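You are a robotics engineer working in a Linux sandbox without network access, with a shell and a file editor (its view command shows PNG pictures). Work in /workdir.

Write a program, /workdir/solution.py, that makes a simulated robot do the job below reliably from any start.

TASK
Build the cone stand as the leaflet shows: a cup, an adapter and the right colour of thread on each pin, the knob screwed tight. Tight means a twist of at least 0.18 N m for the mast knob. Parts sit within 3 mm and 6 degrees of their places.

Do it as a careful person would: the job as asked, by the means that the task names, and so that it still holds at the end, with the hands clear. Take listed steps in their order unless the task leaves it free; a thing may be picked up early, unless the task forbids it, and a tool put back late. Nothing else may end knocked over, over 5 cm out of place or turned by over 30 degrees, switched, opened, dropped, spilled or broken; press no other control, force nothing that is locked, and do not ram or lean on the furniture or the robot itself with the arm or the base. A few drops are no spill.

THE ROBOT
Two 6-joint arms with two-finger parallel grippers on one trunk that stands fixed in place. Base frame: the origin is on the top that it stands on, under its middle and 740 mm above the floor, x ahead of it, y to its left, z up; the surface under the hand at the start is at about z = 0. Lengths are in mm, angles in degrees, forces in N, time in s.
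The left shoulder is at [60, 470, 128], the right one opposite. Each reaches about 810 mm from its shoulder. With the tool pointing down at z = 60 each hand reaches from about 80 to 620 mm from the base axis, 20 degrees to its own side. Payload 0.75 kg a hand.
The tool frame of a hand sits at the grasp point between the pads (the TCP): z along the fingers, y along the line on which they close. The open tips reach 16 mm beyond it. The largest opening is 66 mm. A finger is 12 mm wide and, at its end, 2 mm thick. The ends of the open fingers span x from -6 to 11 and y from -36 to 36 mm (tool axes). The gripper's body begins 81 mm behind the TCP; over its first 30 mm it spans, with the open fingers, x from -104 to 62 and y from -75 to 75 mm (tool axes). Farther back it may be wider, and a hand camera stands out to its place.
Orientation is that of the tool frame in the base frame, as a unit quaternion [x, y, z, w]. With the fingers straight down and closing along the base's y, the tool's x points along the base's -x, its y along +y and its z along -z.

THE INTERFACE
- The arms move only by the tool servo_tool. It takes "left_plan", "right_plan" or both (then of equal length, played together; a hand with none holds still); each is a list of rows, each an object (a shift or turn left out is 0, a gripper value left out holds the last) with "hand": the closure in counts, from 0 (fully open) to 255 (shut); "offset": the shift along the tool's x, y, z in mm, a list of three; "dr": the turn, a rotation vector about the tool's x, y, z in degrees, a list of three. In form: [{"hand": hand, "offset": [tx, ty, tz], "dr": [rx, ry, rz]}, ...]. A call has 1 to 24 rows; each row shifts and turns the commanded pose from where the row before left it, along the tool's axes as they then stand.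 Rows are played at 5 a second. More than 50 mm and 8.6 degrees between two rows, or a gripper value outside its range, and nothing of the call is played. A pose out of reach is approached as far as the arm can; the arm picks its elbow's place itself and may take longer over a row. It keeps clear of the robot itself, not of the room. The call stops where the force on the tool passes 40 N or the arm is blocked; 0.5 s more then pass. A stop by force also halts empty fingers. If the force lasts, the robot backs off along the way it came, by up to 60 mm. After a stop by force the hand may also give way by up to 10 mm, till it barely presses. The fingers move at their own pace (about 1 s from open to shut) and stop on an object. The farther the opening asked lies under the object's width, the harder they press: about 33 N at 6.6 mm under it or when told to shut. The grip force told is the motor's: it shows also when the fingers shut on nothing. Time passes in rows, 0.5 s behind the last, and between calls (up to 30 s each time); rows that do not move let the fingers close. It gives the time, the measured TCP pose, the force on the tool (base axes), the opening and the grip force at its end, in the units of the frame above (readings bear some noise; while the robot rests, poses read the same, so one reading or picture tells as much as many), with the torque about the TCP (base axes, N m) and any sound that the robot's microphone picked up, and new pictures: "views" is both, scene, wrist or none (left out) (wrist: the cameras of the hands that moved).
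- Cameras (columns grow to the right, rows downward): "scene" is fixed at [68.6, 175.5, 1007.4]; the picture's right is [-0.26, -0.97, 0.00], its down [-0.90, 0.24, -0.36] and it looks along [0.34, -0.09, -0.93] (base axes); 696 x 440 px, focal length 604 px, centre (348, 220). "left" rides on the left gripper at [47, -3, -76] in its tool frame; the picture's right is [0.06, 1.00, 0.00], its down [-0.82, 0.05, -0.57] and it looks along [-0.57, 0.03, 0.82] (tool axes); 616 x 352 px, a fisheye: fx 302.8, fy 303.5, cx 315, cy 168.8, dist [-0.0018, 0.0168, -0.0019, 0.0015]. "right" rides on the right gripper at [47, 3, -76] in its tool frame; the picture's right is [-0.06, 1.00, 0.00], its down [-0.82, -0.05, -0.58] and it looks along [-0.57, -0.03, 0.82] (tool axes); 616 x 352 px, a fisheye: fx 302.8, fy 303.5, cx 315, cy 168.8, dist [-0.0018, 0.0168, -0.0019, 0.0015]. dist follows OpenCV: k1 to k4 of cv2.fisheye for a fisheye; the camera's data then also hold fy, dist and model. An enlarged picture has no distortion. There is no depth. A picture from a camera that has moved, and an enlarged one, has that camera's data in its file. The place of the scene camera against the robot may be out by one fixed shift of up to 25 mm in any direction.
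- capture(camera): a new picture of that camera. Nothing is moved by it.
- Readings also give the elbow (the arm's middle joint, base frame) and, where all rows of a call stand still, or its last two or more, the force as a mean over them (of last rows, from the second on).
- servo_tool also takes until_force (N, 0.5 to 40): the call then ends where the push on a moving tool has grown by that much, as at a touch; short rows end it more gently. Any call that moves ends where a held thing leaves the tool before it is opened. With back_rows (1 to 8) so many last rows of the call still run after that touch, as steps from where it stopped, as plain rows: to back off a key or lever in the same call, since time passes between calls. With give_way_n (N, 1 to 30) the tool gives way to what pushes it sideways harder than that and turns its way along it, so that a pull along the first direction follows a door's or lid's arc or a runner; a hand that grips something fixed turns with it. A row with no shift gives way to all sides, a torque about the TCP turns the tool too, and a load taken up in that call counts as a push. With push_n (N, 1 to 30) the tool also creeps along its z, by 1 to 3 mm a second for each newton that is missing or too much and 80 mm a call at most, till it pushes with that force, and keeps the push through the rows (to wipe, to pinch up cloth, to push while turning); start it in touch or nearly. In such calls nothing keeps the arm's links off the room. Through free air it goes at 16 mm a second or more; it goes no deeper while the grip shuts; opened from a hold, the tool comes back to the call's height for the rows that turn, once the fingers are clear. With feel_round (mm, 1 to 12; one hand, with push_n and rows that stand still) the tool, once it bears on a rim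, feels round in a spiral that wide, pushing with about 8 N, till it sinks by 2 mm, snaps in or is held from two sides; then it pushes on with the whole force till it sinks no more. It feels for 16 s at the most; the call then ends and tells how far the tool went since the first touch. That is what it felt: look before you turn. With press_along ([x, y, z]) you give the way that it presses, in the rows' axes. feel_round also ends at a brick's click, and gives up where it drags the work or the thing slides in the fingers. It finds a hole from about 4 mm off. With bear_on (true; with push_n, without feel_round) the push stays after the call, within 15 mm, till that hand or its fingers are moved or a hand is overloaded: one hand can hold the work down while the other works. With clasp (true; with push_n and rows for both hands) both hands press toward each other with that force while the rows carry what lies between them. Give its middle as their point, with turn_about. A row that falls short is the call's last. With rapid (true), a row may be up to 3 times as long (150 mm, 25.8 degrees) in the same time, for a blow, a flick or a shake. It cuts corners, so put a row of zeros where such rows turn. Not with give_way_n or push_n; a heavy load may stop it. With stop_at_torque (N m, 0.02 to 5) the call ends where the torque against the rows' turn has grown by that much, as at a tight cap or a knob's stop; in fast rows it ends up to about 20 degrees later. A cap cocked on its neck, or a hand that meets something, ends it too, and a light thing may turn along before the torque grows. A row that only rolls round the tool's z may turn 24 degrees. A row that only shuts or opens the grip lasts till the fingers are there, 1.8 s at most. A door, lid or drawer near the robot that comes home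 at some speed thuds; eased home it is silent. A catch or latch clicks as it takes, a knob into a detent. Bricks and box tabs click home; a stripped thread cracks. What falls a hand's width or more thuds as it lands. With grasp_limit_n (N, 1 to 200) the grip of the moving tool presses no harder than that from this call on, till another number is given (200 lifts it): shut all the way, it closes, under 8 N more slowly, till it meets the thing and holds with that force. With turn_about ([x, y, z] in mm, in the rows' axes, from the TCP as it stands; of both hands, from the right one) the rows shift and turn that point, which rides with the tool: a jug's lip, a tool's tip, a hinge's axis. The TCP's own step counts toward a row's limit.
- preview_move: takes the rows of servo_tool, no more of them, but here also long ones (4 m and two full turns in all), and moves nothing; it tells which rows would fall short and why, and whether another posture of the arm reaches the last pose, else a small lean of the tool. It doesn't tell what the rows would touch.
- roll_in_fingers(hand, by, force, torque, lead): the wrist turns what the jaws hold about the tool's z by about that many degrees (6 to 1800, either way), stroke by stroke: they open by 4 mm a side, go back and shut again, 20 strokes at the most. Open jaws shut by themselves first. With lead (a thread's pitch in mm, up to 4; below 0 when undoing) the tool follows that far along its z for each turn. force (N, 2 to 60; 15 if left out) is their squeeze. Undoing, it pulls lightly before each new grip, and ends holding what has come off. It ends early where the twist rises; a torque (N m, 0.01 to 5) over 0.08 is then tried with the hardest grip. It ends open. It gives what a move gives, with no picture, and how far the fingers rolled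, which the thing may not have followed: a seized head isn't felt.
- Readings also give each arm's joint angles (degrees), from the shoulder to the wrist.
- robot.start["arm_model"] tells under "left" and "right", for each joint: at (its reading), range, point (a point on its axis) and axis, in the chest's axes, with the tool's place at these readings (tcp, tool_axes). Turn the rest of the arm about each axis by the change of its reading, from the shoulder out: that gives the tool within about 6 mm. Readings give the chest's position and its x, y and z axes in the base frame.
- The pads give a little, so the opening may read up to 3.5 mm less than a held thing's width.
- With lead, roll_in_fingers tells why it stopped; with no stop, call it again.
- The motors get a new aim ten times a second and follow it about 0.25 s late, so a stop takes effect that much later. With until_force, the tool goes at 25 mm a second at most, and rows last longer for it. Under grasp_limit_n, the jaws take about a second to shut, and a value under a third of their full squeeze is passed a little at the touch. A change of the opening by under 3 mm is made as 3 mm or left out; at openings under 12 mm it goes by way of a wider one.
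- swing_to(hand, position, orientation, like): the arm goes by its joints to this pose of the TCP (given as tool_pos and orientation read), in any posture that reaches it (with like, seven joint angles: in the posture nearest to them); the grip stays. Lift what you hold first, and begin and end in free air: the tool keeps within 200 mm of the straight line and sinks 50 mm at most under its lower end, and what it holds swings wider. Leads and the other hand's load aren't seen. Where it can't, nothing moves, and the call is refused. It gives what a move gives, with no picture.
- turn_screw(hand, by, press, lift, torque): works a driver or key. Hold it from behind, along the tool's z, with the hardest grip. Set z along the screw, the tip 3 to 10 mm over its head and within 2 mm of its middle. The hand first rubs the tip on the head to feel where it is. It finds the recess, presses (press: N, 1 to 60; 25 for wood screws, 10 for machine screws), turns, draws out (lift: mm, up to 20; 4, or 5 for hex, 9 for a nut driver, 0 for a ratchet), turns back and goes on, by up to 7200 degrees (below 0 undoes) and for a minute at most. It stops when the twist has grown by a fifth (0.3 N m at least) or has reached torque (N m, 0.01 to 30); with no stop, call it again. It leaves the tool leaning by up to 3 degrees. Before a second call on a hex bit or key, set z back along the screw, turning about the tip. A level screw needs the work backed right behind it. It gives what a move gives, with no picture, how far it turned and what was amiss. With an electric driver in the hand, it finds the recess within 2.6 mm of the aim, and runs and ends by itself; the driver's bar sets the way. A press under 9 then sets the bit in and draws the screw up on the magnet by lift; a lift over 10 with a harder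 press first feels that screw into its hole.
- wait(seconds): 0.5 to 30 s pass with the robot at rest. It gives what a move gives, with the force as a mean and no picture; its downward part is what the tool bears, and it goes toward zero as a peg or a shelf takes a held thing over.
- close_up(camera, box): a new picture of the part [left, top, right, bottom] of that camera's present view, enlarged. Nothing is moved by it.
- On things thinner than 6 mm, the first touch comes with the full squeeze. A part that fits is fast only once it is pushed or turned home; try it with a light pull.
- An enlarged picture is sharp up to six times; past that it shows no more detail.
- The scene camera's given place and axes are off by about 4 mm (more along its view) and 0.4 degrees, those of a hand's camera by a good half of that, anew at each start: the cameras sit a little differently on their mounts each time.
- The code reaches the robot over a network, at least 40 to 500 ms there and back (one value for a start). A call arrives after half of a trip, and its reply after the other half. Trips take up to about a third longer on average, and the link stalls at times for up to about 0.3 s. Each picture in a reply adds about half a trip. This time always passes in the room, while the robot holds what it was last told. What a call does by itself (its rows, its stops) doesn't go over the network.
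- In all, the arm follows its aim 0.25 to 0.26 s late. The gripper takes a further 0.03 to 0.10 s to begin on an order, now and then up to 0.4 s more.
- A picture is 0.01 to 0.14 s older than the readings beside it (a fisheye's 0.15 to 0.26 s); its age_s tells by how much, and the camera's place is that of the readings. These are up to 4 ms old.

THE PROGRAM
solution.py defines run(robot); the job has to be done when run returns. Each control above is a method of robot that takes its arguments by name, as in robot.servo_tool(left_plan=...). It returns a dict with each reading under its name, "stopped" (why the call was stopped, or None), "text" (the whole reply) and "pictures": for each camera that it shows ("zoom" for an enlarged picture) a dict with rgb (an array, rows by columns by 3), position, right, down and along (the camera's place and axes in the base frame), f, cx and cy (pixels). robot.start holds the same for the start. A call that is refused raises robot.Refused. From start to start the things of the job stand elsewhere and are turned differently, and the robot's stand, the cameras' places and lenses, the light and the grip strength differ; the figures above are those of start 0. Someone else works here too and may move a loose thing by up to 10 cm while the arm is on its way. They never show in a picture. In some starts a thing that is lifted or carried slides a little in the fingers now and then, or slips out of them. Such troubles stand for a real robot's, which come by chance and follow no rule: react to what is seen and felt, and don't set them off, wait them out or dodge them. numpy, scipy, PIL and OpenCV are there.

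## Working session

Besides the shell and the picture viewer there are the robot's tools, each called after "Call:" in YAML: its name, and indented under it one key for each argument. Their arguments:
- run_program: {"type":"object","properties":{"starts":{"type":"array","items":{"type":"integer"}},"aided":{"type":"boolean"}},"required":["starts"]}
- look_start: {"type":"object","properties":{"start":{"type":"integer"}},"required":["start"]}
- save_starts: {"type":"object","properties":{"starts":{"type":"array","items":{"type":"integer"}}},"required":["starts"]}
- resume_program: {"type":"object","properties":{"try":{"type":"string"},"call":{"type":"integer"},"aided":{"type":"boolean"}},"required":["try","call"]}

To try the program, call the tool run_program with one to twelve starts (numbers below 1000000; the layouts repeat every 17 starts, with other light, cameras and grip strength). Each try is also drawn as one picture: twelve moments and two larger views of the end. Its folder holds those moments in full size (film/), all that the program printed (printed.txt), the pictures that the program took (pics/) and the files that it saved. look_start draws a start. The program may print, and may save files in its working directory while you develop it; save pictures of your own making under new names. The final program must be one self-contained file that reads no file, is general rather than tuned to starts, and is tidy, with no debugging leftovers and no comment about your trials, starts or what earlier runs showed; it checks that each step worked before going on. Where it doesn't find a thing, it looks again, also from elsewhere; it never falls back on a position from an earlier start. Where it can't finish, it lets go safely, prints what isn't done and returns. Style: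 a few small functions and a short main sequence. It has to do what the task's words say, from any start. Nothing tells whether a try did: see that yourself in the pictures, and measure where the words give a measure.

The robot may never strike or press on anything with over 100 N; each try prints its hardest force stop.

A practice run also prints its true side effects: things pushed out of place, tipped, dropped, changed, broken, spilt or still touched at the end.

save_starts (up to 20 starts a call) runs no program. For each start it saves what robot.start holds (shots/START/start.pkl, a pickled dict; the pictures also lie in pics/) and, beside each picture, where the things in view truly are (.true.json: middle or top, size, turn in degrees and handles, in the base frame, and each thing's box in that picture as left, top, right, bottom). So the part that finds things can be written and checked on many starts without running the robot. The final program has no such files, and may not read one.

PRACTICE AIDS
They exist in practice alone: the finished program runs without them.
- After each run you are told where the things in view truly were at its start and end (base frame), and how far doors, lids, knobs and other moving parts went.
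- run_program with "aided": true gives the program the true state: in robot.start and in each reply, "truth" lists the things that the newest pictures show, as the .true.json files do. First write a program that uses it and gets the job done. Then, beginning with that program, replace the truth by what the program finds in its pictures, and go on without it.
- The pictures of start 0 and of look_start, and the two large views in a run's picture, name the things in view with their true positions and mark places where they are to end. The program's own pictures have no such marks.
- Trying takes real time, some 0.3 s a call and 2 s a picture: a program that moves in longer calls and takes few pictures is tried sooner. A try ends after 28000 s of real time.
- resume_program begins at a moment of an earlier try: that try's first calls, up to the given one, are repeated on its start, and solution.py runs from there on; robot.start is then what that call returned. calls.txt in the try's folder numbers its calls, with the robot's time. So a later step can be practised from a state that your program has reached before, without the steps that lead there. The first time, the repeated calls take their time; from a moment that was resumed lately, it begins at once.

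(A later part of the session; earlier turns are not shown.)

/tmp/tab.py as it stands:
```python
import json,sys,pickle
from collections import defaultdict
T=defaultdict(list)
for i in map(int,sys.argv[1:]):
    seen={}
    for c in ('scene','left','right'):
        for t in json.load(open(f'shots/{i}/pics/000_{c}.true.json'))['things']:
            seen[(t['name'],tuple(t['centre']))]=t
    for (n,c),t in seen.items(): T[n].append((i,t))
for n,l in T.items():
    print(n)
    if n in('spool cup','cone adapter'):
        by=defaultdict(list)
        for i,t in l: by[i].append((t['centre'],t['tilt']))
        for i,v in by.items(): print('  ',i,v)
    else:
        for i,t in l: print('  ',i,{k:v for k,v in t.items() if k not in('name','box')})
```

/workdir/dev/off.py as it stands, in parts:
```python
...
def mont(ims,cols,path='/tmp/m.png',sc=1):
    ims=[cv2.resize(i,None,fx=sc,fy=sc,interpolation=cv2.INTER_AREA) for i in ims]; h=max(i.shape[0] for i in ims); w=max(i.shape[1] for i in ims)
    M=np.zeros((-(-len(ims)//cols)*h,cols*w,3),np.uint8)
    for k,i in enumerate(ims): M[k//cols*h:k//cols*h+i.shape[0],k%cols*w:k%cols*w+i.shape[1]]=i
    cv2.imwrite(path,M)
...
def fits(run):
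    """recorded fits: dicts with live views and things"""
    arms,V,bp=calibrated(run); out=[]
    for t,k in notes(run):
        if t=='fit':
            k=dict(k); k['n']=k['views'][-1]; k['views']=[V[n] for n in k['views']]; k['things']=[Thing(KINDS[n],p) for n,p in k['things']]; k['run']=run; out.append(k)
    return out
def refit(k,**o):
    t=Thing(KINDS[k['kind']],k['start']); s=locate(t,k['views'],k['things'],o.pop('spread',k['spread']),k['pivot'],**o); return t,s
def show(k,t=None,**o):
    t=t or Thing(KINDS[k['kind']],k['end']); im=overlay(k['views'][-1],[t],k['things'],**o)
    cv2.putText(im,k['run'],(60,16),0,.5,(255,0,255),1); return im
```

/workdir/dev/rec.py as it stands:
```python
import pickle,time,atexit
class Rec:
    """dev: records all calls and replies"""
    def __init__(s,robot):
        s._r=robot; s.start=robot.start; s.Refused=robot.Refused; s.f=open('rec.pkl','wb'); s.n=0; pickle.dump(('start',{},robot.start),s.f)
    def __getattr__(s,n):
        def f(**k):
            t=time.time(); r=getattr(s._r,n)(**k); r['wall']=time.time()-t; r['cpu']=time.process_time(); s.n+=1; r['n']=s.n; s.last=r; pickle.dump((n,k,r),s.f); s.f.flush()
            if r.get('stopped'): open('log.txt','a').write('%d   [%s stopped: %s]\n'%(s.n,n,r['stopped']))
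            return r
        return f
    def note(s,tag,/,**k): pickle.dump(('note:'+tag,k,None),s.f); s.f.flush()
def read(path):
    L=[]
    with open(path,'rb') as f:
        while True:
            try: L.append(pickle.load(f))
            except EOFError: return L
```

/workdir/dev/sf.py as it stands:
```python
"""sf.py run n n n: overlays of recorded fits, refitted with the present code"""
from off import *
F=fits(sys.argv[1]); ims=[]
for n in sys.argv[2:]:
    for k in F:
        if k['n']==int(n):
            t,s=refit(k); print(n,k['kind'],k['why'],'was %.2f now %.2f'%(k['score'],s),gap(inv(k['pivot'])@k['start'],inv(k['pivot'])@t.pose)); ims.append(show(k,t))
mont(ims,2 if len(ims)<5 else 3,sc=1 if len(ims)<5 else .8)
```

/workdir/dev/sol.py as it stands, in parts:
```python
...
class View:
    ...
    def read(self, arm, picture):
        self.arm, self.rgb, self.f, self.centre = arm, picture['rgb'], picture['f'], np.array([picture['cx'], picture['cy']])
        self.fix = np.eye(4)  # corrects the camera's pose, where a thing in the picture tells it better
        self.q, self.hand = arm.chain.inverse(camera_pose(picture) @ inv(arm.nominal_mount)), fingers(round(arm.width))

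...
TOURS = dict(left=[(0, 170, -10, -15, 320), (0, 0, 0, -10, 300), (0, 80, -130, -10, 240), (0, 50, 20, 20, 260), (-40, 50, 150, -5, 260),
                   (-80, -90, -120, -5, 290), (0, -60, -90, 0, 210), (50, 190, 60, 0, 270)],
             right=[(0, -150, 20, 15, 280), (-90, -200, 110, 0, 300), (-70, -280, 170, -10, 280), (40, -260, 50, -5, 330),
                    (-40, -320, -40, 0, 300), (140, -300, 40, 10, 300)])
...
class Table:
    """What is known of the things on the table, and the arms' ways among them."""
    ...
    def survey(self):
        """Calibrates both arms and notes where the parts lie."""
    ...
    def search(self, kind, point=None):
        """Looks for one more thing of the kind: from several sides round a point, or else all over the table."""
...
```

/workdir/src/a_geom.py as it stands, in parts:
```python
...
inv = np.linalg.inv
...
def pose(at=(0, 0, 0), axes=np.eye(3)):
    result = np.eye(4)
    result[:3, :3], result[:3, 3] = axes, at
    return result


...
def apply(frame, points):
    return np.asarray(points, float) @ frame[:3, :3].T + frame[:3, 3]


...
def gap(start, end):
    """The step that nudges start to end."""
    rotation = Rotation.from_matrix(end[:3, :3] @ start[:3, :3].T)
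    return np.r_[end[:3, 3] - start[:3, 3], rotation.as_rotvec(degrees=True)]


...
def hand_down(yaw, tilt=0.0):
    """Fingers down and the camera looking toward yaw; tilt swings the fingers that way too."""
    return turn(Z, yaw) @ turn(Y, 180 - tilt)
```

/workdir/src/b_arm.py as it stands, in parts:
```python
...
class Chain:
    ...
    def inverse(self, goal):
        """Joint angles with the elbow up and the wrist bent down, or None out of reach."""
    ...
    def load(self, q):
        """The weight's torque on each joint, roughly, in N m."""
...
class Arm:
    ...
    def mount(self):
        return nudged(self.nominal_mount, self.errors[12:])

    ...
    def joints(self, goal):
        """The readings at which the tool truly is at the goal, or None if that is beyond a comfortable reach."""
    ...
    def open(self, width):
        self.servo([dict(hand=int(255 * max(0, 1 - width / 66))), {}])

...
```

```bash
cd /workdir; for s in 106 108 111; do echo "== $s"; awk '/plan kind=mast/{f=1} f' runs/025_start$s/log.txt | cut -c1-150 | head -42; done
```

```text
== 106
381 plan kind=mast side=left cost=10.67 grasp=[ -6.93   0.    56.     0.   120.     0.  ] start=[257.38 240.37  23.44  69.27  69.23 -70.42] end=[366.6
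384   fit sight mast score=0.93 tries=2 moved=[-0.21 -4.07  0.3   0.47  0.54  0.08]
389 shut miss=[-0.44  0.25 -0.07  0.21 -0.   -0.17] width=11.20 force=26.00
393   fit gauge mast score=0.78 tries=10 moved=[ 0.14  0.07 -3.58 -0.22  1.96  0.08]
394   fit aim base score=0.71 tries=10 moved=[ 0.44  0.67  0.    0.    0.   -0.03]
400 trimmed at=[ 0.36 -0.6  34.21] steps=[ 0.03 -0.03]
401 dipped at=[ 1.61 -0.73  1.79] force=[-0.1  0.5  4.4]
403   fit gauge mast score=0.76 tries=10 moved=[-0.36  0.16 -0.85 -0.21 -0.1   0.11]
404   fit aim base score=0.70 tries=10 moved=[ 0.07 -0.03  0.    0.    0.   -0.  ]
412 trimmed at=[ 0.12 -0.88 34.57] steps=[-0.06  0.06]
413 dipped at=[1.45 0.61 2.58] force=[-1.3  1.7  4.5]
415   fit gauge mast score=0.73 tries=10 moved=[-0.02  0.15 -0.04 -0.19 -0.26  0.11]
416   fit aim base score=0.69 tries=10 moved=[-0.1 -0.1 -0.   0.   0.  -0. ]
419 trimmed at=[ 0.18 -0.7  33.9 ] steps=[-0.03  0.03]
420 dipped at=[ 1.38 -0.69  2.51] force=[ 0.9 -0.4  5. ]
422   fit gauge mast score=0.76 tries=10 moved=[-0.01  0.03 -0.19 -0.12 -0.02 -0.02]
423   fit aim base score=0.71 tries=10 moved=[ 0.15  0.17  0.   -0.    0.    0.02]
437 trimmed at=[ 0.39 -2.14 35.25] steps=[0.29 0.28]
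438 dipped at=[ 1.71 -1.39  2.45] force=[0.1 0.5 4.2]
440   fit gauge mast score=0.78 tries=10 moved=[-0.04  0.04  0.07 -0.09 -0.51 -0.02]
441   fit aim base score=0.67 tries=10 moved=[ 0.32 -0.01  0.    0.    0.   -0.01]
457 trimmed at=[ 0.1  -0.58 34.39] steps=[-0.12 -0.  ]
458 dipped at=[ 0.97 -0.32  2.5 ] force=[-0.4  0.8  5.1]
460   fit gauge mast score=0.71 tries=10 moved=[-0.04  0.09  0.35 -0.16 -0.42  0.07]
461   fit aim base score=0.73 tries=10 moved=[-0.53  0.   -0.   -0.    0.    0.01]
477 trimmed at=[ 0.69 -0.51 35.48] steps=[ 0.09 -0.13]
478 dipped at=[ 1.99 -3.15  2.52] force=[-1.1  0.7  5.3]
479 TROUBLE what=the mast does not go home
485   fit gauge mast score=0.69 tries=10 moved=[-0.1   0.09  4.46 -0.08 -3.56  0.1 ]
491   fit sight mast score=0.83 tries=2 moved=[ 0.42 -0.16 -1.15  0.38  1.25 -0.39]
492 plan kind=mast side=left cost=11.88 grasp=[ -6.93   0.    56.     0.   120.     0.  ] start=[256.47 236.18  24.54  69.35  71.2  -71.46] end=[366.9
495   fit sight mast score=0.82 tries=2 moved=[-0.12 -0.21  0.37  0.25  0.4   0.  ]
499 shut miss=[-0.3  -0.62  0.22  0.03 -0.03 -0.19] width=11.20 force=25.90
503   fit gauge mast score=0.78 tries=10 moved=[ 0.25 -0.06 -3.19  0.03  1.8  -0.1 ]
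504   fit aim base score=0.71 tries=10 moved=[ 0.25 -0.07  0.    0.    0.   -0.04]
518 trimmed at=[ 0.75 -0.25 35.6 ] steps=[ 0.07 -0.2 ]
519 dipped at=[0.54 0.36 2.13] force=[-1.3  1.8  4.6]
521   fit gauge mast score=0.76 tries=10 moved=[-0.34 -0.03 -0.36 -0.11 -0.45 -0.05]
522   fit aim base score=0.68 tries=10 moved=[ 0.1   0.13  0.   -0.    0.    0.  ]
536 trimmed at=[ 0.21 -1.07 35.17] steps=[-0.02  0.07]
537 dipped at=[ 1.76 -0.57  2.63] force=[-1.   1.4  5. ]
539   fit gauge mast score=0.72 tries=10 moved=[-0.08  0.02 -0.3  -0.12 -0.13 -0.03]
== 108
325 plan kind=mast side=left cost=15.61 grasp=[ -6.93   0.    56.     0.   120.     0.  ] start=[263.02 239.65  23.55  72.44  63.29 -63.7 ] end=[372.1
328   fit sight mast score=0.87 tries=2 moved=[ 0.63  0.05 -0.85  0.14  0.28 -0.04]
332 shut miss=[-0.57 -0.33  0.52 -0.    0.16  0.05] width=11.20 force=33.20
336   fit gauge mast score=0.75 tries=10 moved=[ 0.91 -0.02 -3.85  0.1   2.83 -0.21]
337   fit aim base score=0.64 tries=10 moved=[-1.16  0.28 -0.    0.   -0.   -0.14]
347 trimmed at=[ 0.28 -0.6  32.83] steps=[0.05 0.04]
348 dipped at=[ 1.15 -0.98 -0.16] force=[-2.4  1.6  4.8]
350   fit gauge mast score=0.72 tries=10 moved=[-0.21  0.24 -2.58 -0.32  1.54  0.25]
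351   fit aim base score=0.61 tries=10 moved=[-0.33  0.28 -0.   -0.   -0.   -0.  ]
355 trimmed at=[ 0.1  -0.51 32.47] steps=[-0.05  0.06]
356 dipped at=[ 0.69 -0.37  1.28] force=[-2.3  0.3  6.5]
358   fit gauge mast score=0.75 tries=10 moved=[ 0.11  0.05 -0.4  -0.16 -0.13  0.12]
359   fit aim base score=0.51 tries=10 moved=[ 0.12  0.06 -0.    0.   -0.   -0.09]
370 trimmed at=[ 0.17 -0.36 32.93] steps=[-0.09  0.01]
371 dipped at=[ 1.84 -0.72  1.46] force=[-0.4  0.2  5.9]
373   fit gauge mast score=0.69 tries=10 moved=[-0.03  0.05 -0.21 -0.12 -0.37  0.03]
374   fit aim base score=0.54 tries=10 moved=[-0.08  0.04 -0.    0.   -0.   -0.01]
380 trimmed at=[ 0.15 -0.33 32.7 ] steps=[-0.09  0.01]
381 dipped at=[ 1.54 -1.29  1.3 ] force=[-1.6  2.3  5.7]
383   fit gauge mast score=0.72 tries=10 moved=[-0.04 -0.   -0.11 -0.08 -0.36 -0.04]
384   fit aim base score=0.50 tries=10 moved=[ 0.03 -0.1  -0.   -0.    0.    0.02]
391 trimmed at=[ 0.2  -0.45 32.65] steps=[-0.01  0.03]
392 dipped at=[ 0.87 -1.25  1.38] force=[-3.2  2.9  5.9]
394   fit gauge mast score=0.75 tries=10 moved=[-0.09  0.    0.01 -0.1  -0.37 -0.07]
395   fit aim base score=0.53 tries=10 moved=[ 0.21 -0.06 -0.    0.    0.   -0.02]
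405 trimmed at=[ 0.24 -0.68 32.92] steps=[0.04 0.07]
406 dipped at=[ 1.32 -0.8   1.68] force=[-0.8  0.7  2.2]
407 TROUBLE what=the mast does not go home
413   fit gauge mast score=0.79 tries=10 moved=[-0.44  0.15  6.05  0.3  -4.18 -0.01]
419   fit sight mast score=0.90 tries=2 moved=[ 1.42  0.84 -2.95 -0.77  2.34 -0.29]
420 plan kind=mast side=left cost=15.49 grasp=[ -6.93   0.    56.     0.   120.     0.  ] start=[264.74 240.25  21.42  70.83  64.94 -66.48] end=[370.9
423   fit sight mast score=0.92 tries=2 moved=[-0.37  0.11 -0.38 -0.32  1.5  -0.08]
427 shut miss=[-0.1  -0.8   1.38 -0.49  0.11 -0.23] width=11.20 force=33.30
431   fit gauge mast score=0.72 tries=10 moved=[ 0.6   0.21 -5.02  0.07  4.02 -0.05]
432   fit aim base score=0.59 tries=10 moved=[ 0.21 -0.14 -0.    0.   -0.   -0.02]
447 trimmed at=[ 0.38 -0.21 35.14] steps=[-0.18 -0.09]
448 dipped at=[0.08 0.59 0.23] force=[0.5 1.1 3.5]
450   fit gauge mast score=0.78 tries=10 moved=[ 0.36  0.22 -2.93 -0.34  2.28  0.29]
451   fit aim base score=0.55 tries=10 moved=[-0.44  0.06 -0.   -0.   -0.    0.03]
454 trimmed at=[ 0.53 -0.62 35.21] steps=[-0.   -0.03]
455 dipped at=[ 0.69 -0.71  0.79] force=[ 0.6 -0.1  3.1]
457   fit gauge mast score=0.69 tries=10 moved=[-0.18  0.07 -0.48 -0.24 -0.3   0.17]
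== 111
373 plan kind=mast side=left cost=12.10 grasp=[ -6.93   0.    56.     0.   120.     0.  ] start=[263.73 108.34  23.18 -68.32  69.95  68.79] end=[374.7
377   fit sight mast score=0.45 tries=10 moved=[ 0.06  0.54 -5.31  2.31 -0.13 -0.02]
377 TROUBLE what=the mast is not where it was
383 detect kind=mast place=[266. 144.] scores=[0.74] middle=[264.88 136.54  21.38]
383 detect kind=mast place=[266. 174.] scores=[0.54] middle=[266.26 161.8   23.24]
383 detect kind=mast place=[266. 114.] scores=[0.79] middle=[264.96 126.    20.43]
383 detect kind=mast place=[266. 204.] scores=[0.41] middle=[267.06 203.26  22.3 ]
383 detect kind=mast place=[263.  84.] scores=[0.48] middle=[264.6   77.91  23.31]
383 refound kind=mast middle=[264.96 126.    20.43] z=[ 0.01 -0.99 -0.11]
383 plan kind=mast side=left cost=11.65 grasp=[ -6.93   0.    56.     0.   120.     0.  ] start=[263.72 218.7   30.51  73.47  73.86 -65.37] end=[374.7
386   fit sight mast score=0.90 tries=4 moved=[ 2.3   9.97 -4.65 -2.71  0.15 -1.88]
391 shut miss=[-0.59  0.9   0.05  0.22  0.15 -0.05] width=11.20 force=32.70
395   fit gauge mast score=0.76 tries=10 moved=[ 1.83 -0.43 -2.12  0.26  1.68 -0.45]
396   fit aim base score=0.85 tries=2 moved=[ 1.92 -0.36  0.   -0.   -0.    0.26]
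402 trimmed at=[ 0.32 -0.56 33.2 ] steps=[ 0.06 -0.  ]
403 dipped at=[ 1.36 -1.73  3.4 ] force=[-2.4  2.4  8.8]
405   fit gauge mast score=0.79 tries=10 moved=[ 0.26  0.49 -0.33 -0.41 -0.24  0.52]
406   fit aim base score=0.76 tries=10 moved=[ 0.13  0.02  0.   -0.   -0.    0.21]
420 trimmed at=[ 0.15 -0.81 33.07] steps=[0.04 0.08]
421 dipped at=[ 1.07 -1.77  3.24] force=[-1.4  0.7  7.1]
423   fit gauge mast score=0.76 tries=10 moved=[-0.06  0.01  0.1  -0.06 -0.66 -0.04]
424   fit aim base score=0.73 tries=10 moved=[-0.17  0.19 -0.   -0.   -0.    0.02]
429 trimmed at=[ 0.19 -0.5  33.39] steps=[-0.03 -0.  ]
430 dipped at=[ 1.74 -1.81  3.38] force=[-2.5  2.4  8.7]
432   fit gauge mast score=0.74 tries=10 moved=[-0.02  0.04 -0.19 -0.09 -0.38  0.01]
433   fit aim base score=0.75 tries=10 moved=[-0.15 -0.13 -0.   -0.   -0.   -0.04]
437 trimmed at=[ 0.14 -0.76 33.24] steps=[0.01 0.07]
438 dipped at=[ 1.49 -1.73  3.42] force=[-0.3  0.6  5.6]
440   fit gauge mast score=0.74 tries=10 moved=[-0.09  0.02  0.49 -0.07 -0.92 -0.02]
441   fit aim base score=0.77 tries=10 moved=[-0.05  0.01  0.    0.   -0.   -0.07]
456 trimmed at=[ 0.68 -0.28 34.68] steps=[ 0.1  -0.14]
457 dipped at=[ 1.5  -1.76  3.21] force=[-2.5  2.2  3.9]
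459   fit gauge mast score=0.79 tries=10 moved=[ 0.08  0.17 -0.15 -0.2  -0.26  0.14]
460   fit aim base score=0.75 tries=10 moved=[ 0.62 -0.16  0.   -0.   -0.    0.08]
475 trimmed at=[-0.18  0.81 33.4 ] steps=[-0.45 -0.27]
476 dipped at=[ 1.12 -0.16  3.23] force=[-2.3  1.5  6.1]
477 TROUBLE what=the mast does not go home
483   fit gauge mast score=0.72 tries=10 moved=[-0.46 -0.09  6.3  -0.2  -4.65 -0.02]
489   fit sight mast score=0.93 tries=2 moved=[ 0.42  0.92 -5.02 -3.82 -0.37 -0.23]
490 plan kind=mast side=left cost=11.52 grasp=[ -6.93   0.    56.     0.   120.     0.  ] start=[267.17 229.21  22.55  70.43  67.52 -70.02] end=[377. 
493   fit sight mast score=0.92 tries=2 moved=[ 0.17  0.62 -1.93 -0.98 -0.61 -0.02]
497 shut miss=[ 0.29  0.61  0.63 -0.05 -0.06 -0.03] width=11.20 force=33.40
```

```bash
cd /workdir/dev; python3 sf.py 025_start106 393 394 403 404
```

```text
393 mast gauge was 0.78 now 0.78 [ 0.14  0.07 -3.58 -0.22  1.96  0.08]
394 base aim was 0.71 now 0.71 [ 0.44  0.67  0.    0.    0.   -0.03]
403 mast gauge was 0.76 now 0.76 [-0.36  0.16 -0.85 -0.21 -0.1   0.11]
404 base aim was 0.70 now 0.70 [ 0.07 -0.03  0.    0.    0.   -0.  ]
```

View /tmp/m.png

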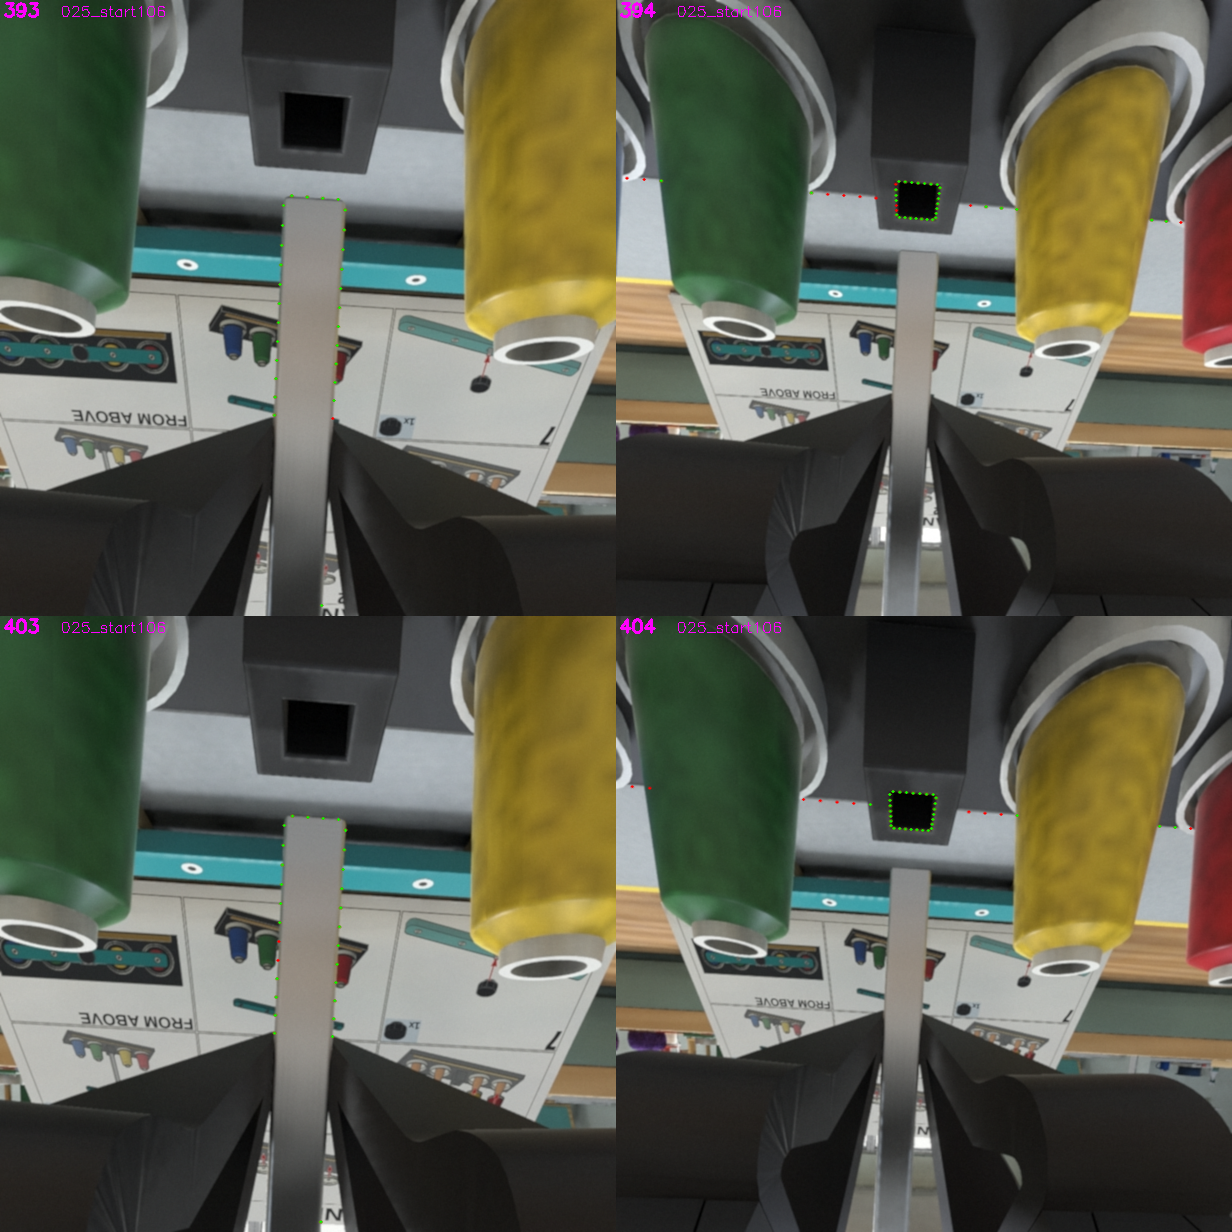

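```bash
cd /workdir/dev; cat > t20.py <<'E'
from off import *
ims=[]
for a in sys.argv[1:]:
    run,n=a.split(':')
    for k in fits(run):
        if k['n']==int(n):
            t,s=refit(k); print(run,n,k['kind'],k['why'],'was %.2f now %.2f'%(k['score'],s),gap(inv(k['pivot'])@k['start'],inv(k['pivot'])@t.pose)); ims.append(show(k,t))
mont(ims,2 if len(ims)<5 else 3,sc=1 if len(ims)<3 else .8)
E
python3 t20.py 025_start102:365 025_start113:462 025_start111:377 025_start106:384; grep -h "kind=mast" ../runs/025_start1{02,13,11}/log.txt | grep -v plan | cut -c1-130 | head -40
```

```text
025_start102 365 mast sight was 0.49 now 0.50 [-0.45 -2.   -1.64  0.3  -0.08  0.2 ]
025_start113 462 mast sight was 0.45 now 0.45 [-0.17  0.01 -1.19  0.64  0.01  0.02]
025_start111 377 mast sight was 0.45 now 0.45 [ 0.06  0.54 -5.31  2.31 -0.13 -0.02]
025_start106 384 mast sight was 0.93 now 0.93 [-0.21 -4.07  0.3   0.47  0.54  0.08]
40 detect kind=mast place=[275. 159.] scores=[0.67 0.69 0.73] middle=[272.91 159.97  23.47]
40 detect kind=mast place=[272. 189.] scores=[0.47 0.56 0.78] middle=[272.39 188.09  23.3 ]
40 detect kind=mast place=[275. 129.] scores=[0.31 0.36 0.54] middle=[274.68 128.22  25.93]
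40 detect kind=mast place=[272. 219.] scores=[0.47 0.72 0.74] middle=[271.83 216.04  23.29]
40 detect kind=mast place=[695. -54.] scores=[0.28 0.47 0.53] middle=[684.29 -40.46  11.09]
40 found kind=mast middle=[271.83 216.04  23.29] z=[-0.02  1.   -0.  ]
371 detect kind=mast place=[275. 159.] scores=[0.88] middle=[275.38 150.94  22.2 ]
371 refound kind=mast middle=[275.38 150.94  22.2 ] z=[ 0.03 -1.   -0.03]
40 detect kind=mast place=[284. 165.] scores=[0.64 0.67 0.89] middle=[283.28 169.2   23.61]
40 detect kind=mast place=[284. 135.] scores=[0.46 0.68 0.8 ] middle=[284.41 129.8   23.9 ]
40 detect kind=mast place=[284. 195.] scores=[0.48 0.59 0.88] middle=[282.96 187.93  23.48]
40 detect kind=mast place=[281. 225.] scores=[0.41 0.79 0.8 ] middle=[281.2  226.39  24.21]
40 detect kind=mast place=[284. 255.] scores=[0.19 0.34 0.34] middle=[280.21 259.79  23.16]
40 found kind=mast middle=[281.2  226.39  24.21] z=[-0.03  1.    0.  ]
468 detect kind=mast place=[284. 195.] scores=[0.67] middle=[284.22 176.55  23.89]
468 detect kind=mast place=[287. 135.] scores=[0.85] middle=[286.09 145.11  20.71]
468 refound kind=mast middle=[286.09 145.11  20.71] z=[ 0.07 -0.99 -0.14]
40 detect kind=mast place=[266. 144.] scores=[0.44 0.45 0.68] middle=[265.69 145.16  25.55]
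40 detect kind=mast place=[629. 366.] scores=[0.63] middle=[642.74 372.18  16.76]
40 detect kind=mast place=[266. 174.] scores=[0.45 0.54 0.84] middle=[264.95 175.11  23.16]
40 detect kind=mast place=[671. 369.] scores=[0.65] middle=[665.25 375.03  14.96]
40 detect kind=mast place=[266. 204.] scores=[0.45 0.77 0.78] middle=[265.4  201.57  23.29]
40 found kind=mast middle=[265.4  201.57  23.29] z=[0.02 1.   0.  ]
383 detect kind=mast place=[266. 144.] scores=[0.74] middle=[264.88 136.54  21.38]
383 detect kind=mast place=[266. 174.] scores=[0.54] middle=[266.26 161.8   23.24]
383 detect kind=mast place=[266. 114.] scores=[0.79] middle=[264.96 126.    20.43]
383 detect kind=mast place=[266. 204.] scores=[0.41] middle=[267.06 203.26  22.3 ]
383 detect kind=mast place=[263.  84.] scores=[0.48] middle=[264.6   77.91  23.31]
383 refound kind=mast middle=[264.96 126.    20.43] z=[ 0.01 -0.99 -0.11]
513 seated? kind=mast miss=[-3.52  0.12  0.46  0.02  0.88  0.37]
```

View /tmp/m.png

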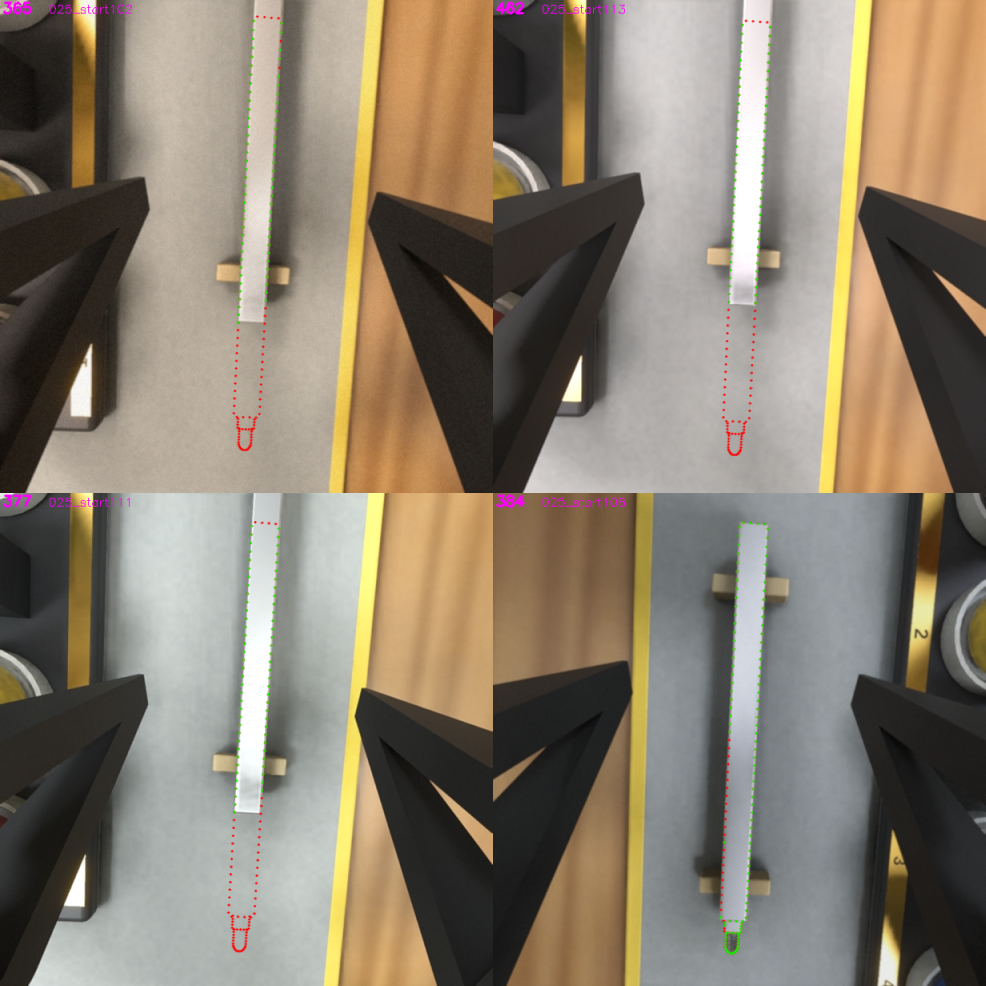

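```bash
cd /workdir/dev; cat > st.py <<'E'
"""st.py RUN: statistics of a batch"""
import sys,glob,re,collections,numpy as np
np.set_printoptions(precision=2,suppress=True,linewidth=170)
A=collections.defaultdict(list); S=collections.defaultdict(list); M=collections.defaultdict(list)
for d in sorted(sum((glob.glob(f'/workdir/runs/{r}_*') for r in sys.argv[1:]),[])):
    try: L=open(d+'/log.txt').read().split('\n')
    except OSError: continue
    kind=None; n=0; tr=[]
    for l in L:
        if m:=re.search(r'plan kind=(.*?) side',l):
            if n: A[kind].append(n)
            kind=m[1].split()[-1]; n=0
        n+=' dipped ' in l
        if m:=re.search(r'fit (\w+) (.*?) score=([\d.]+)',l): S[m[1],m[2].split()[-1],kind if m[1] in('aim','witness') else ''].append(float(m[3]))
        if m:=re.search(r'seated\? kind=(.*?) miss=\[(.*)\]',l): M[m[1].split()[-1]].append(np.array(m[2].split(),float))
        if ' head ' in l: print(d[-9:],l)
    if n: A[kind].append(n)
for k,v in A.items(): print(k,'pecks',sorted(collections.Counter(v).items()))
for k,v in sorted(S.items()): print(k,len(v),'score pct 0/5/50',np.percentile(v,[0,5,50]))
for k,v in M.items(): print('seated',k,len(v),'mean',np.mean(v,0),'max',np.abs(v).max(0))
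E
python3 st.py 025; grep -h "slow\|stroke" ../runs/025_start1{08,11}/log.txt | cut -c1-80 | tr '\n' ';'; echo; tail -3 ../runs/025_start107/log.txt | cut -c1-200; cat ../runs/025_start107/calls.txt | tail -4 | cut -c1-200
```

```text
_start108 703 head score=0.70 lift=-0.10 skew=-3.21
_start111 665 head score=0.65 lift=-0.04 skew=-4.22
cup pecks [(1, 43), (2, 1), (6, 1)]
adapter pecks [(1, 43), (3, 1)]
cone pecks [(1, 33)]
mast pecks [(1, 3), (6, 26)]
bar pecks [(1, 1), (2, 1)]
knob pecks [(1, 2)]
('aim', 'base', 'adapter') 46 score pct 0/5/50 [0.7  0.78 0.91]
('aim', 'base', 'cone') 33 score pct 0/5/50 [0.68 0.76 0.93]
('aim', 'base', 'cup') 51 score pct 0/5/50 [0.78 0.84 0.91]
('aim', 'base', 'mast') 160 score pct 0/5/50 [0.38 0.52 0.73]
('check_head', 'bar', '') 2 score pct 0/5/50 [0.87 0.87 0.9 ]
('check_head', 'knob', '') 2 score pct 0/5/50 [0.65 0.65 0.68]
('gauge', 'adapter', '') 46 score pct 0/5/50 [0.71 0.76 0.88]
('gauge', 'bar', '') 3 score pct 0/5/50 [0.68 0.7  0.87]
('gauge', 'cone', '') 48 score pct 0/5/50 [0.63 0.67 0.81]
('gauge', 'cup', '') 52 score pct 0/5/50 [0.61 0.68 0.78]
('gauge', 'knob', '') 2 score pct 0/5/50 [0.76 0.76 0.76]
('gauge', 'mast', '') 187 score pct 0/5/50 [0.62 0.67 0.76]
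('seated', 'adapter', '') 44 score pct 0/5/50 [0.83 0.84 0.89]
('seated', 'bar', '') 2 score pct 0/5/50 [0.88 0.88 0.92]
('seated', 'cone', '') 33 score pct 0/5/50 [0.81 0.87 0.9 ]
('seated', 'cup', '') 44 score pct 0/5/50 [0.83 0.84 0.86]
('seated', 'mast', '') 2 score pct 0/5/50 [0.8  0.8  0.82]
('sight', 'adapter', '') 44 score pct 0/5/50 [0.89 0.91 0.91]
('sight', 'bar', '') 3 score pct 0/5/50 [0.93 0.93 0.95]
('sight', 'cone', '') 74 score pct 0/5/50 [0.04 0.08 0.89]
('sight', 'cup', '') 46 score pct 0/5/50 [0.88 0.88 0.9 ]
('sight', 'knob', '') 2 score pct 0/5/50 [0.86 0.86 0.86]
('sight', 'mast', '') 60 score pct 0/5/50 [0.45 0.61 0.9 ]
('witness', 'bar', 'bar') 3 score pct 0/5/50 [0.82 0.83 0.89]
('witness', 'knob', 'knob') 2 score pct 0/5/50 [0.5  0.5  0.53]
('witness', 'mast', 'bar') 6 score pct 0/5/50 [0.71 0.71 0.83]
('witness', 'mast', 'knob') 4 score pct 0/5/50 [0.68 0.69 0.79]
seated cup 44 mean [ 0.28 -0.07  0.06 -0.12 -0.1   0.  ] max [0.79 0.87 0.83 0.33 0.32 0.  ]
seated adapter 44 mean [ 0.17  0.01  0.35 -0.13 -0.2   0.04] max [1.03 0.63 1.05 0.36 0.39 0.46]
seated cone 33 mean [ 0.46 -0.32  0.72 -0.07 -0.12 -0.06] max [1.69 1.7  1.39 0.38 0.36 1.  ]
seated mast 2 mean [-2.79  0.1  -0.33  0.02  0.7   0.13] max [3.52 0.12 1.11 0.02 0.88 0.37]
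seated bar 2 mean [ 0.07  0.05  1.25  0.78 -0.12  0.18] max [1.84 1.07 1.43 0.84 0.18 0.21]
642 stroke Tq=0.07 w=25.60;646 stroke Tq=0.09 w=25.60;651 stroke Tq=0.05 w=25.60;663 stroke Tq=0.04 w=25.20;674 stroke Tq=0.04 w=25.20;679 stroke Tq=0.05 w=24.80;693 slow Tq=-0.01 q=159.70 heard=None;694 slow Tq=0.10 q=156.80 heard=None;695 slow Tq=0.29 q=153.90 heard=None;696 slow Tq=0.26 q=151.00 heard=None;697 slow Tq=0.32 q=148.20 heard=None;698 slow Tq=0.34 q=144.90 heard=None;622 stroke Tq=0.08 w=24.20;627 stroke Tq=0.03 w=24.20;631 stroke Tq=0.06 w=24.20;636 stroke Tq=0.01 w=24.50;640 stroke Tq=0.03 w=25.10;644 stroke Tq=0.06 w=25.10;656 slow Tq=0.09 q=158.30 heard=None;657 slow Tq=0.26 q=155.60 heard=None;658 slow Tq=0.26 q=152.60 heard=None;659 slow Tq=0.34 q=149.70 heard=None;
5 detect kind=base place=[362. 141.] scores=[0.97] middle=[367.67 143.31  40.49]
9 detect kind=mat place=[371. 147.] scores=[0.9  0.92] middle=[372.85 152.36  -0.  ]
20 40.7 s swing_to
21 42.2 s servo_tool
22 43.6 s servo_tool
23 45.1 s servo_tool
```

```bash
cd /workdir/dev; cat replay.py; cat > t21.py <<'E'
from off import *
import traceback
class Replay:
    Refused=type('Refused',(Exception,),{})
    def __init__(s,run):
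        L=read(f'/workdir/runs/{run}/rec.pkl'); s.start=L[0][2]; s.L=[x for x in L[1:] if not x[0].startswith('note')]; s.i=0
    def __getattr__(s,n):
        def f(**k):
            name,k0,r=s.L[s.i]; s.i+=1; assert name==n,(s.i,name,n); return r
        return f
if __name__=='__main__':
    T=Table(Replay(sys.argv[1]))
    try: T.survey()
    except Trouble: traceback.print_exc(); print(T.left.errors,T.left.robot.i)
    arm=T.left
    for x,y,yaw,tilt,d in TOURS['left']:
        goal=hand_down(yaw,tilt); goal[:3,3]=T.base.pose[:3,3]+(x,y,0)-apply(goal,arm.mount[:3,3]+d*np.array([-.4,0,.917]))
        q=arm.chain.inverse(inv(arm.stand)@goal); print(yaw,arm.joints(goal) is not None,None if q is None else np.degrees(q)-arm.errors[6:12])
    print(np.degrees(arm.chain.low),np.degrees(arm.chain.high))
E
python3 t21.py 025_start107
```

```text
import sys,os; sys.path.insert(0,'/workdir/dev')
from rec import read
run=sys.argv[1]; L=[x for x in read(f'/workdir/runs/{run}/rec.pkl') if not x[0].startswith('note')]
src=open(f'/workdir/runs/{run}/solution.py').read()+open('/workdir/src/z_dev.py').read()
src=src.replace("    mast=fit(T,MAST,T.base,shift(0,0,PLATE_TOP),SOCKET_TOP-PLATE_TOP)\n","    snap(T); mast=fit(T,MAST,T.base,shift(0,0,PLATE_TOP),SOCKET_TOP-PLATE_TOP); snap(T)\n")
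os.makedirs('/tmp/rp',exist_ok=True); os.chdir('/tmp/rp'); G={}; exec(src,G); G['DEV']['dir']=f'/workdir/runs/{run}'
class R:
    start=L[0][2]; Refused=Exception; i=0
    def __getattr__(s,n):
        def f(**k):
            if n=='close_up':
                while L[R.i+1][0]!=n: R.i+=1; print('skip',R.i)
            if L[R.i+1][0]==n: R.i+=1
            else: print('repeat',R.i,n); G['DEV']['rec'].n-=1
            return L[R.i][2]
        return f
import time; t=time.process_time(); G['run'](R()); print('cpu',time.process_time()-t)
 detect kind=base place=[362. 141.] scores=[0.97] middle=[367.67 143.31  40.49]
 detect kind=mat place=[371. 147.] scores=[0.9  0.92] middle=[372.85 152.36  -0.  ]
[-0.03 -0.1   1.24  0.26 -0.39 -0.01  0.02  0.07  0.26 -1.83 -0.3   5.62 -0.55 -1.49 -0.94  0.12 -0.09 -0.06] 15
-10 True [ 22.5    4.    84.76   5.58 106.17   7.39]
0 True [ 44.25  17.14  69.99   9.4  100.1   39.42]
-130 True [ 37.67   9.6   92.02  -7.98  78.28 -95.93]
20 True [ 64.52   2.62 106.2  -18.85  70.39  85.89]
150 False [  42.96   11.08   86.33    1.14   77.77 -172.53]
-120 True [ 54.94  20.23  67.36  -2.28  94.53 -70.92]
-90 True [ 45.98  23.63  77.14   2.27  79.33 -49.73]
60 True [27.59  4.78 93.83  2.3  81.6  81.89]
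[-175. -104.    2. -175. -105. -175.] [175.  70. 178. 175. 126. 175.]Traceback (most recent call last):
  File "/workdir/dev/t21.py", line 13, in <module>
    try: T.survey()
         ~~~~~~~~^^
  File "/workdir/dev/sol.py", line 825, in survey
    views = self.calibrate(self.left) + self.calibrate(self.right)
            ~~~~~~~~~~~~~~^^^^^^^^^^^
  File "/workdir/dev/sol.py", line 809, in calibrate
    views.append(self.look(arm, self.base.pose[:3, 3] + (x, y, 0), *stance))
                 ~~~~~~~~~^^^^^^^^^^^^^^^^^^^^^^^^^^^^^^^^^^^^^^^^^^^^^^^^^
  File "/workdir/dev/sol.py", line 750, in look
    self.travel(arm, goal)
    ~~~~~~~~~~~^^^^^^^^^^^
  File "/workdir/dev/sol.py", line 723, in travel
    raise Trouble('a pose is out of reach')
sol.Trouble: a pose is out of reach
```

```bash
cd /workdir/dev; cat tab.py; python3 - <<'E'
import json
for s in (14,11):
    T=json.load(open(f'/workdir/shots/{s}/pics/000_scene.true.json'))
    T=T if isinstance(T,list) else T[list(T)[0]] if len(T)==1 else T
    for t in (T if isinstance(T,list) else T.get('things',[])):
        if 'knob' in t['name'] or 'green' in t['name']: print(t)
E
ls ../shots | tr '\n' ' '; ls ../runs/025_start102 | tr '\n' ' '
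```

```text
import json,sys
def things(i):
    seen={}
    for c in ('scene','left','right'):
        for t in json.load(open(f'/workdir/shots/{i}/pics/000_{c}.true.json'))['things']: seen[(t['name'],tuple(t['centre']))]=t
    return list(seen.values())
if __name__=='__main__':
  print(things(0)[0]); print([ (t['name'],t.get('size')) for t in things(1)])
  for i in range(17):
    s=''
    for t in sorted(things(i),key=lambda t:t['name']):
        n=t['name'].split(); n={'spool':'cup','thread':'bar','square':'mast','mast':'knob'}.get(n[0],n[1][:4] if n[0]=='cone' else n[0][:3])
        s+=' %s(%d,%d,%d%s%s)'%(n,*t['centre'],' y%d'%t['yaw'] if n in('stan','bar','mast') or t.get('tilt',0)>3 else '',' t%d'%t['tilt'] if t.get('tilt',0)>3 else '')
    print(i,s)
{'name': 'green embroidery cone', 'centre': [372.0, -168.0, 41.0], 'size': [41.0, 39.0, 66.0], 'yaw': 175.0, 'tilt': 0, 'foot_top_z': [8.0, 74.0], 'box': [422, 154, 445, 182]}
{'name': 'mast knob', 'centre': [191.0, 46.0, 13.0], 'size': [26.0, 26.0, 16.0], 'yaw': 102.0, 'tilt': 88, 'foot_top_z': [-4.0, 29.0], 'box': [389, 300, 403, 313]}
{'name': 'green embroidery cone', 'centre': [358.0, -192.0, 37.0], 'size': [41.0, 39.0, 66.0], 'yaw': 36.0, 'tilt': 14, 'foot_top_z': [-2.0, 75.0], 'box': [382, 126, 401, 151]}
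{'name': 'mast knob', 'centre': [243.0, 7.0, 16.0], 'size': [26.0, 26.0, 16.0], 'yaw': -33.0, 'tilt': 0, 'foot_top_z': [8.0, 24.0], 'box': [381, 222, 393, 235]}
0 1 10 11 12 13 14 15 16 2 3 4 5 6 7 8 9 calls.txt film film.png log.txt pics printed.txt rec.pkl snap_110.pkl snap_136.pkl snap_158.pkl snap_188.pkl snap_211.pkl snap_234.pkl snap_276.pkl snap_304.pkl snap_335.pkl snap_361.pkl snap_40.pkl snap_61.pkl snap_88.pkl solution.py 
```

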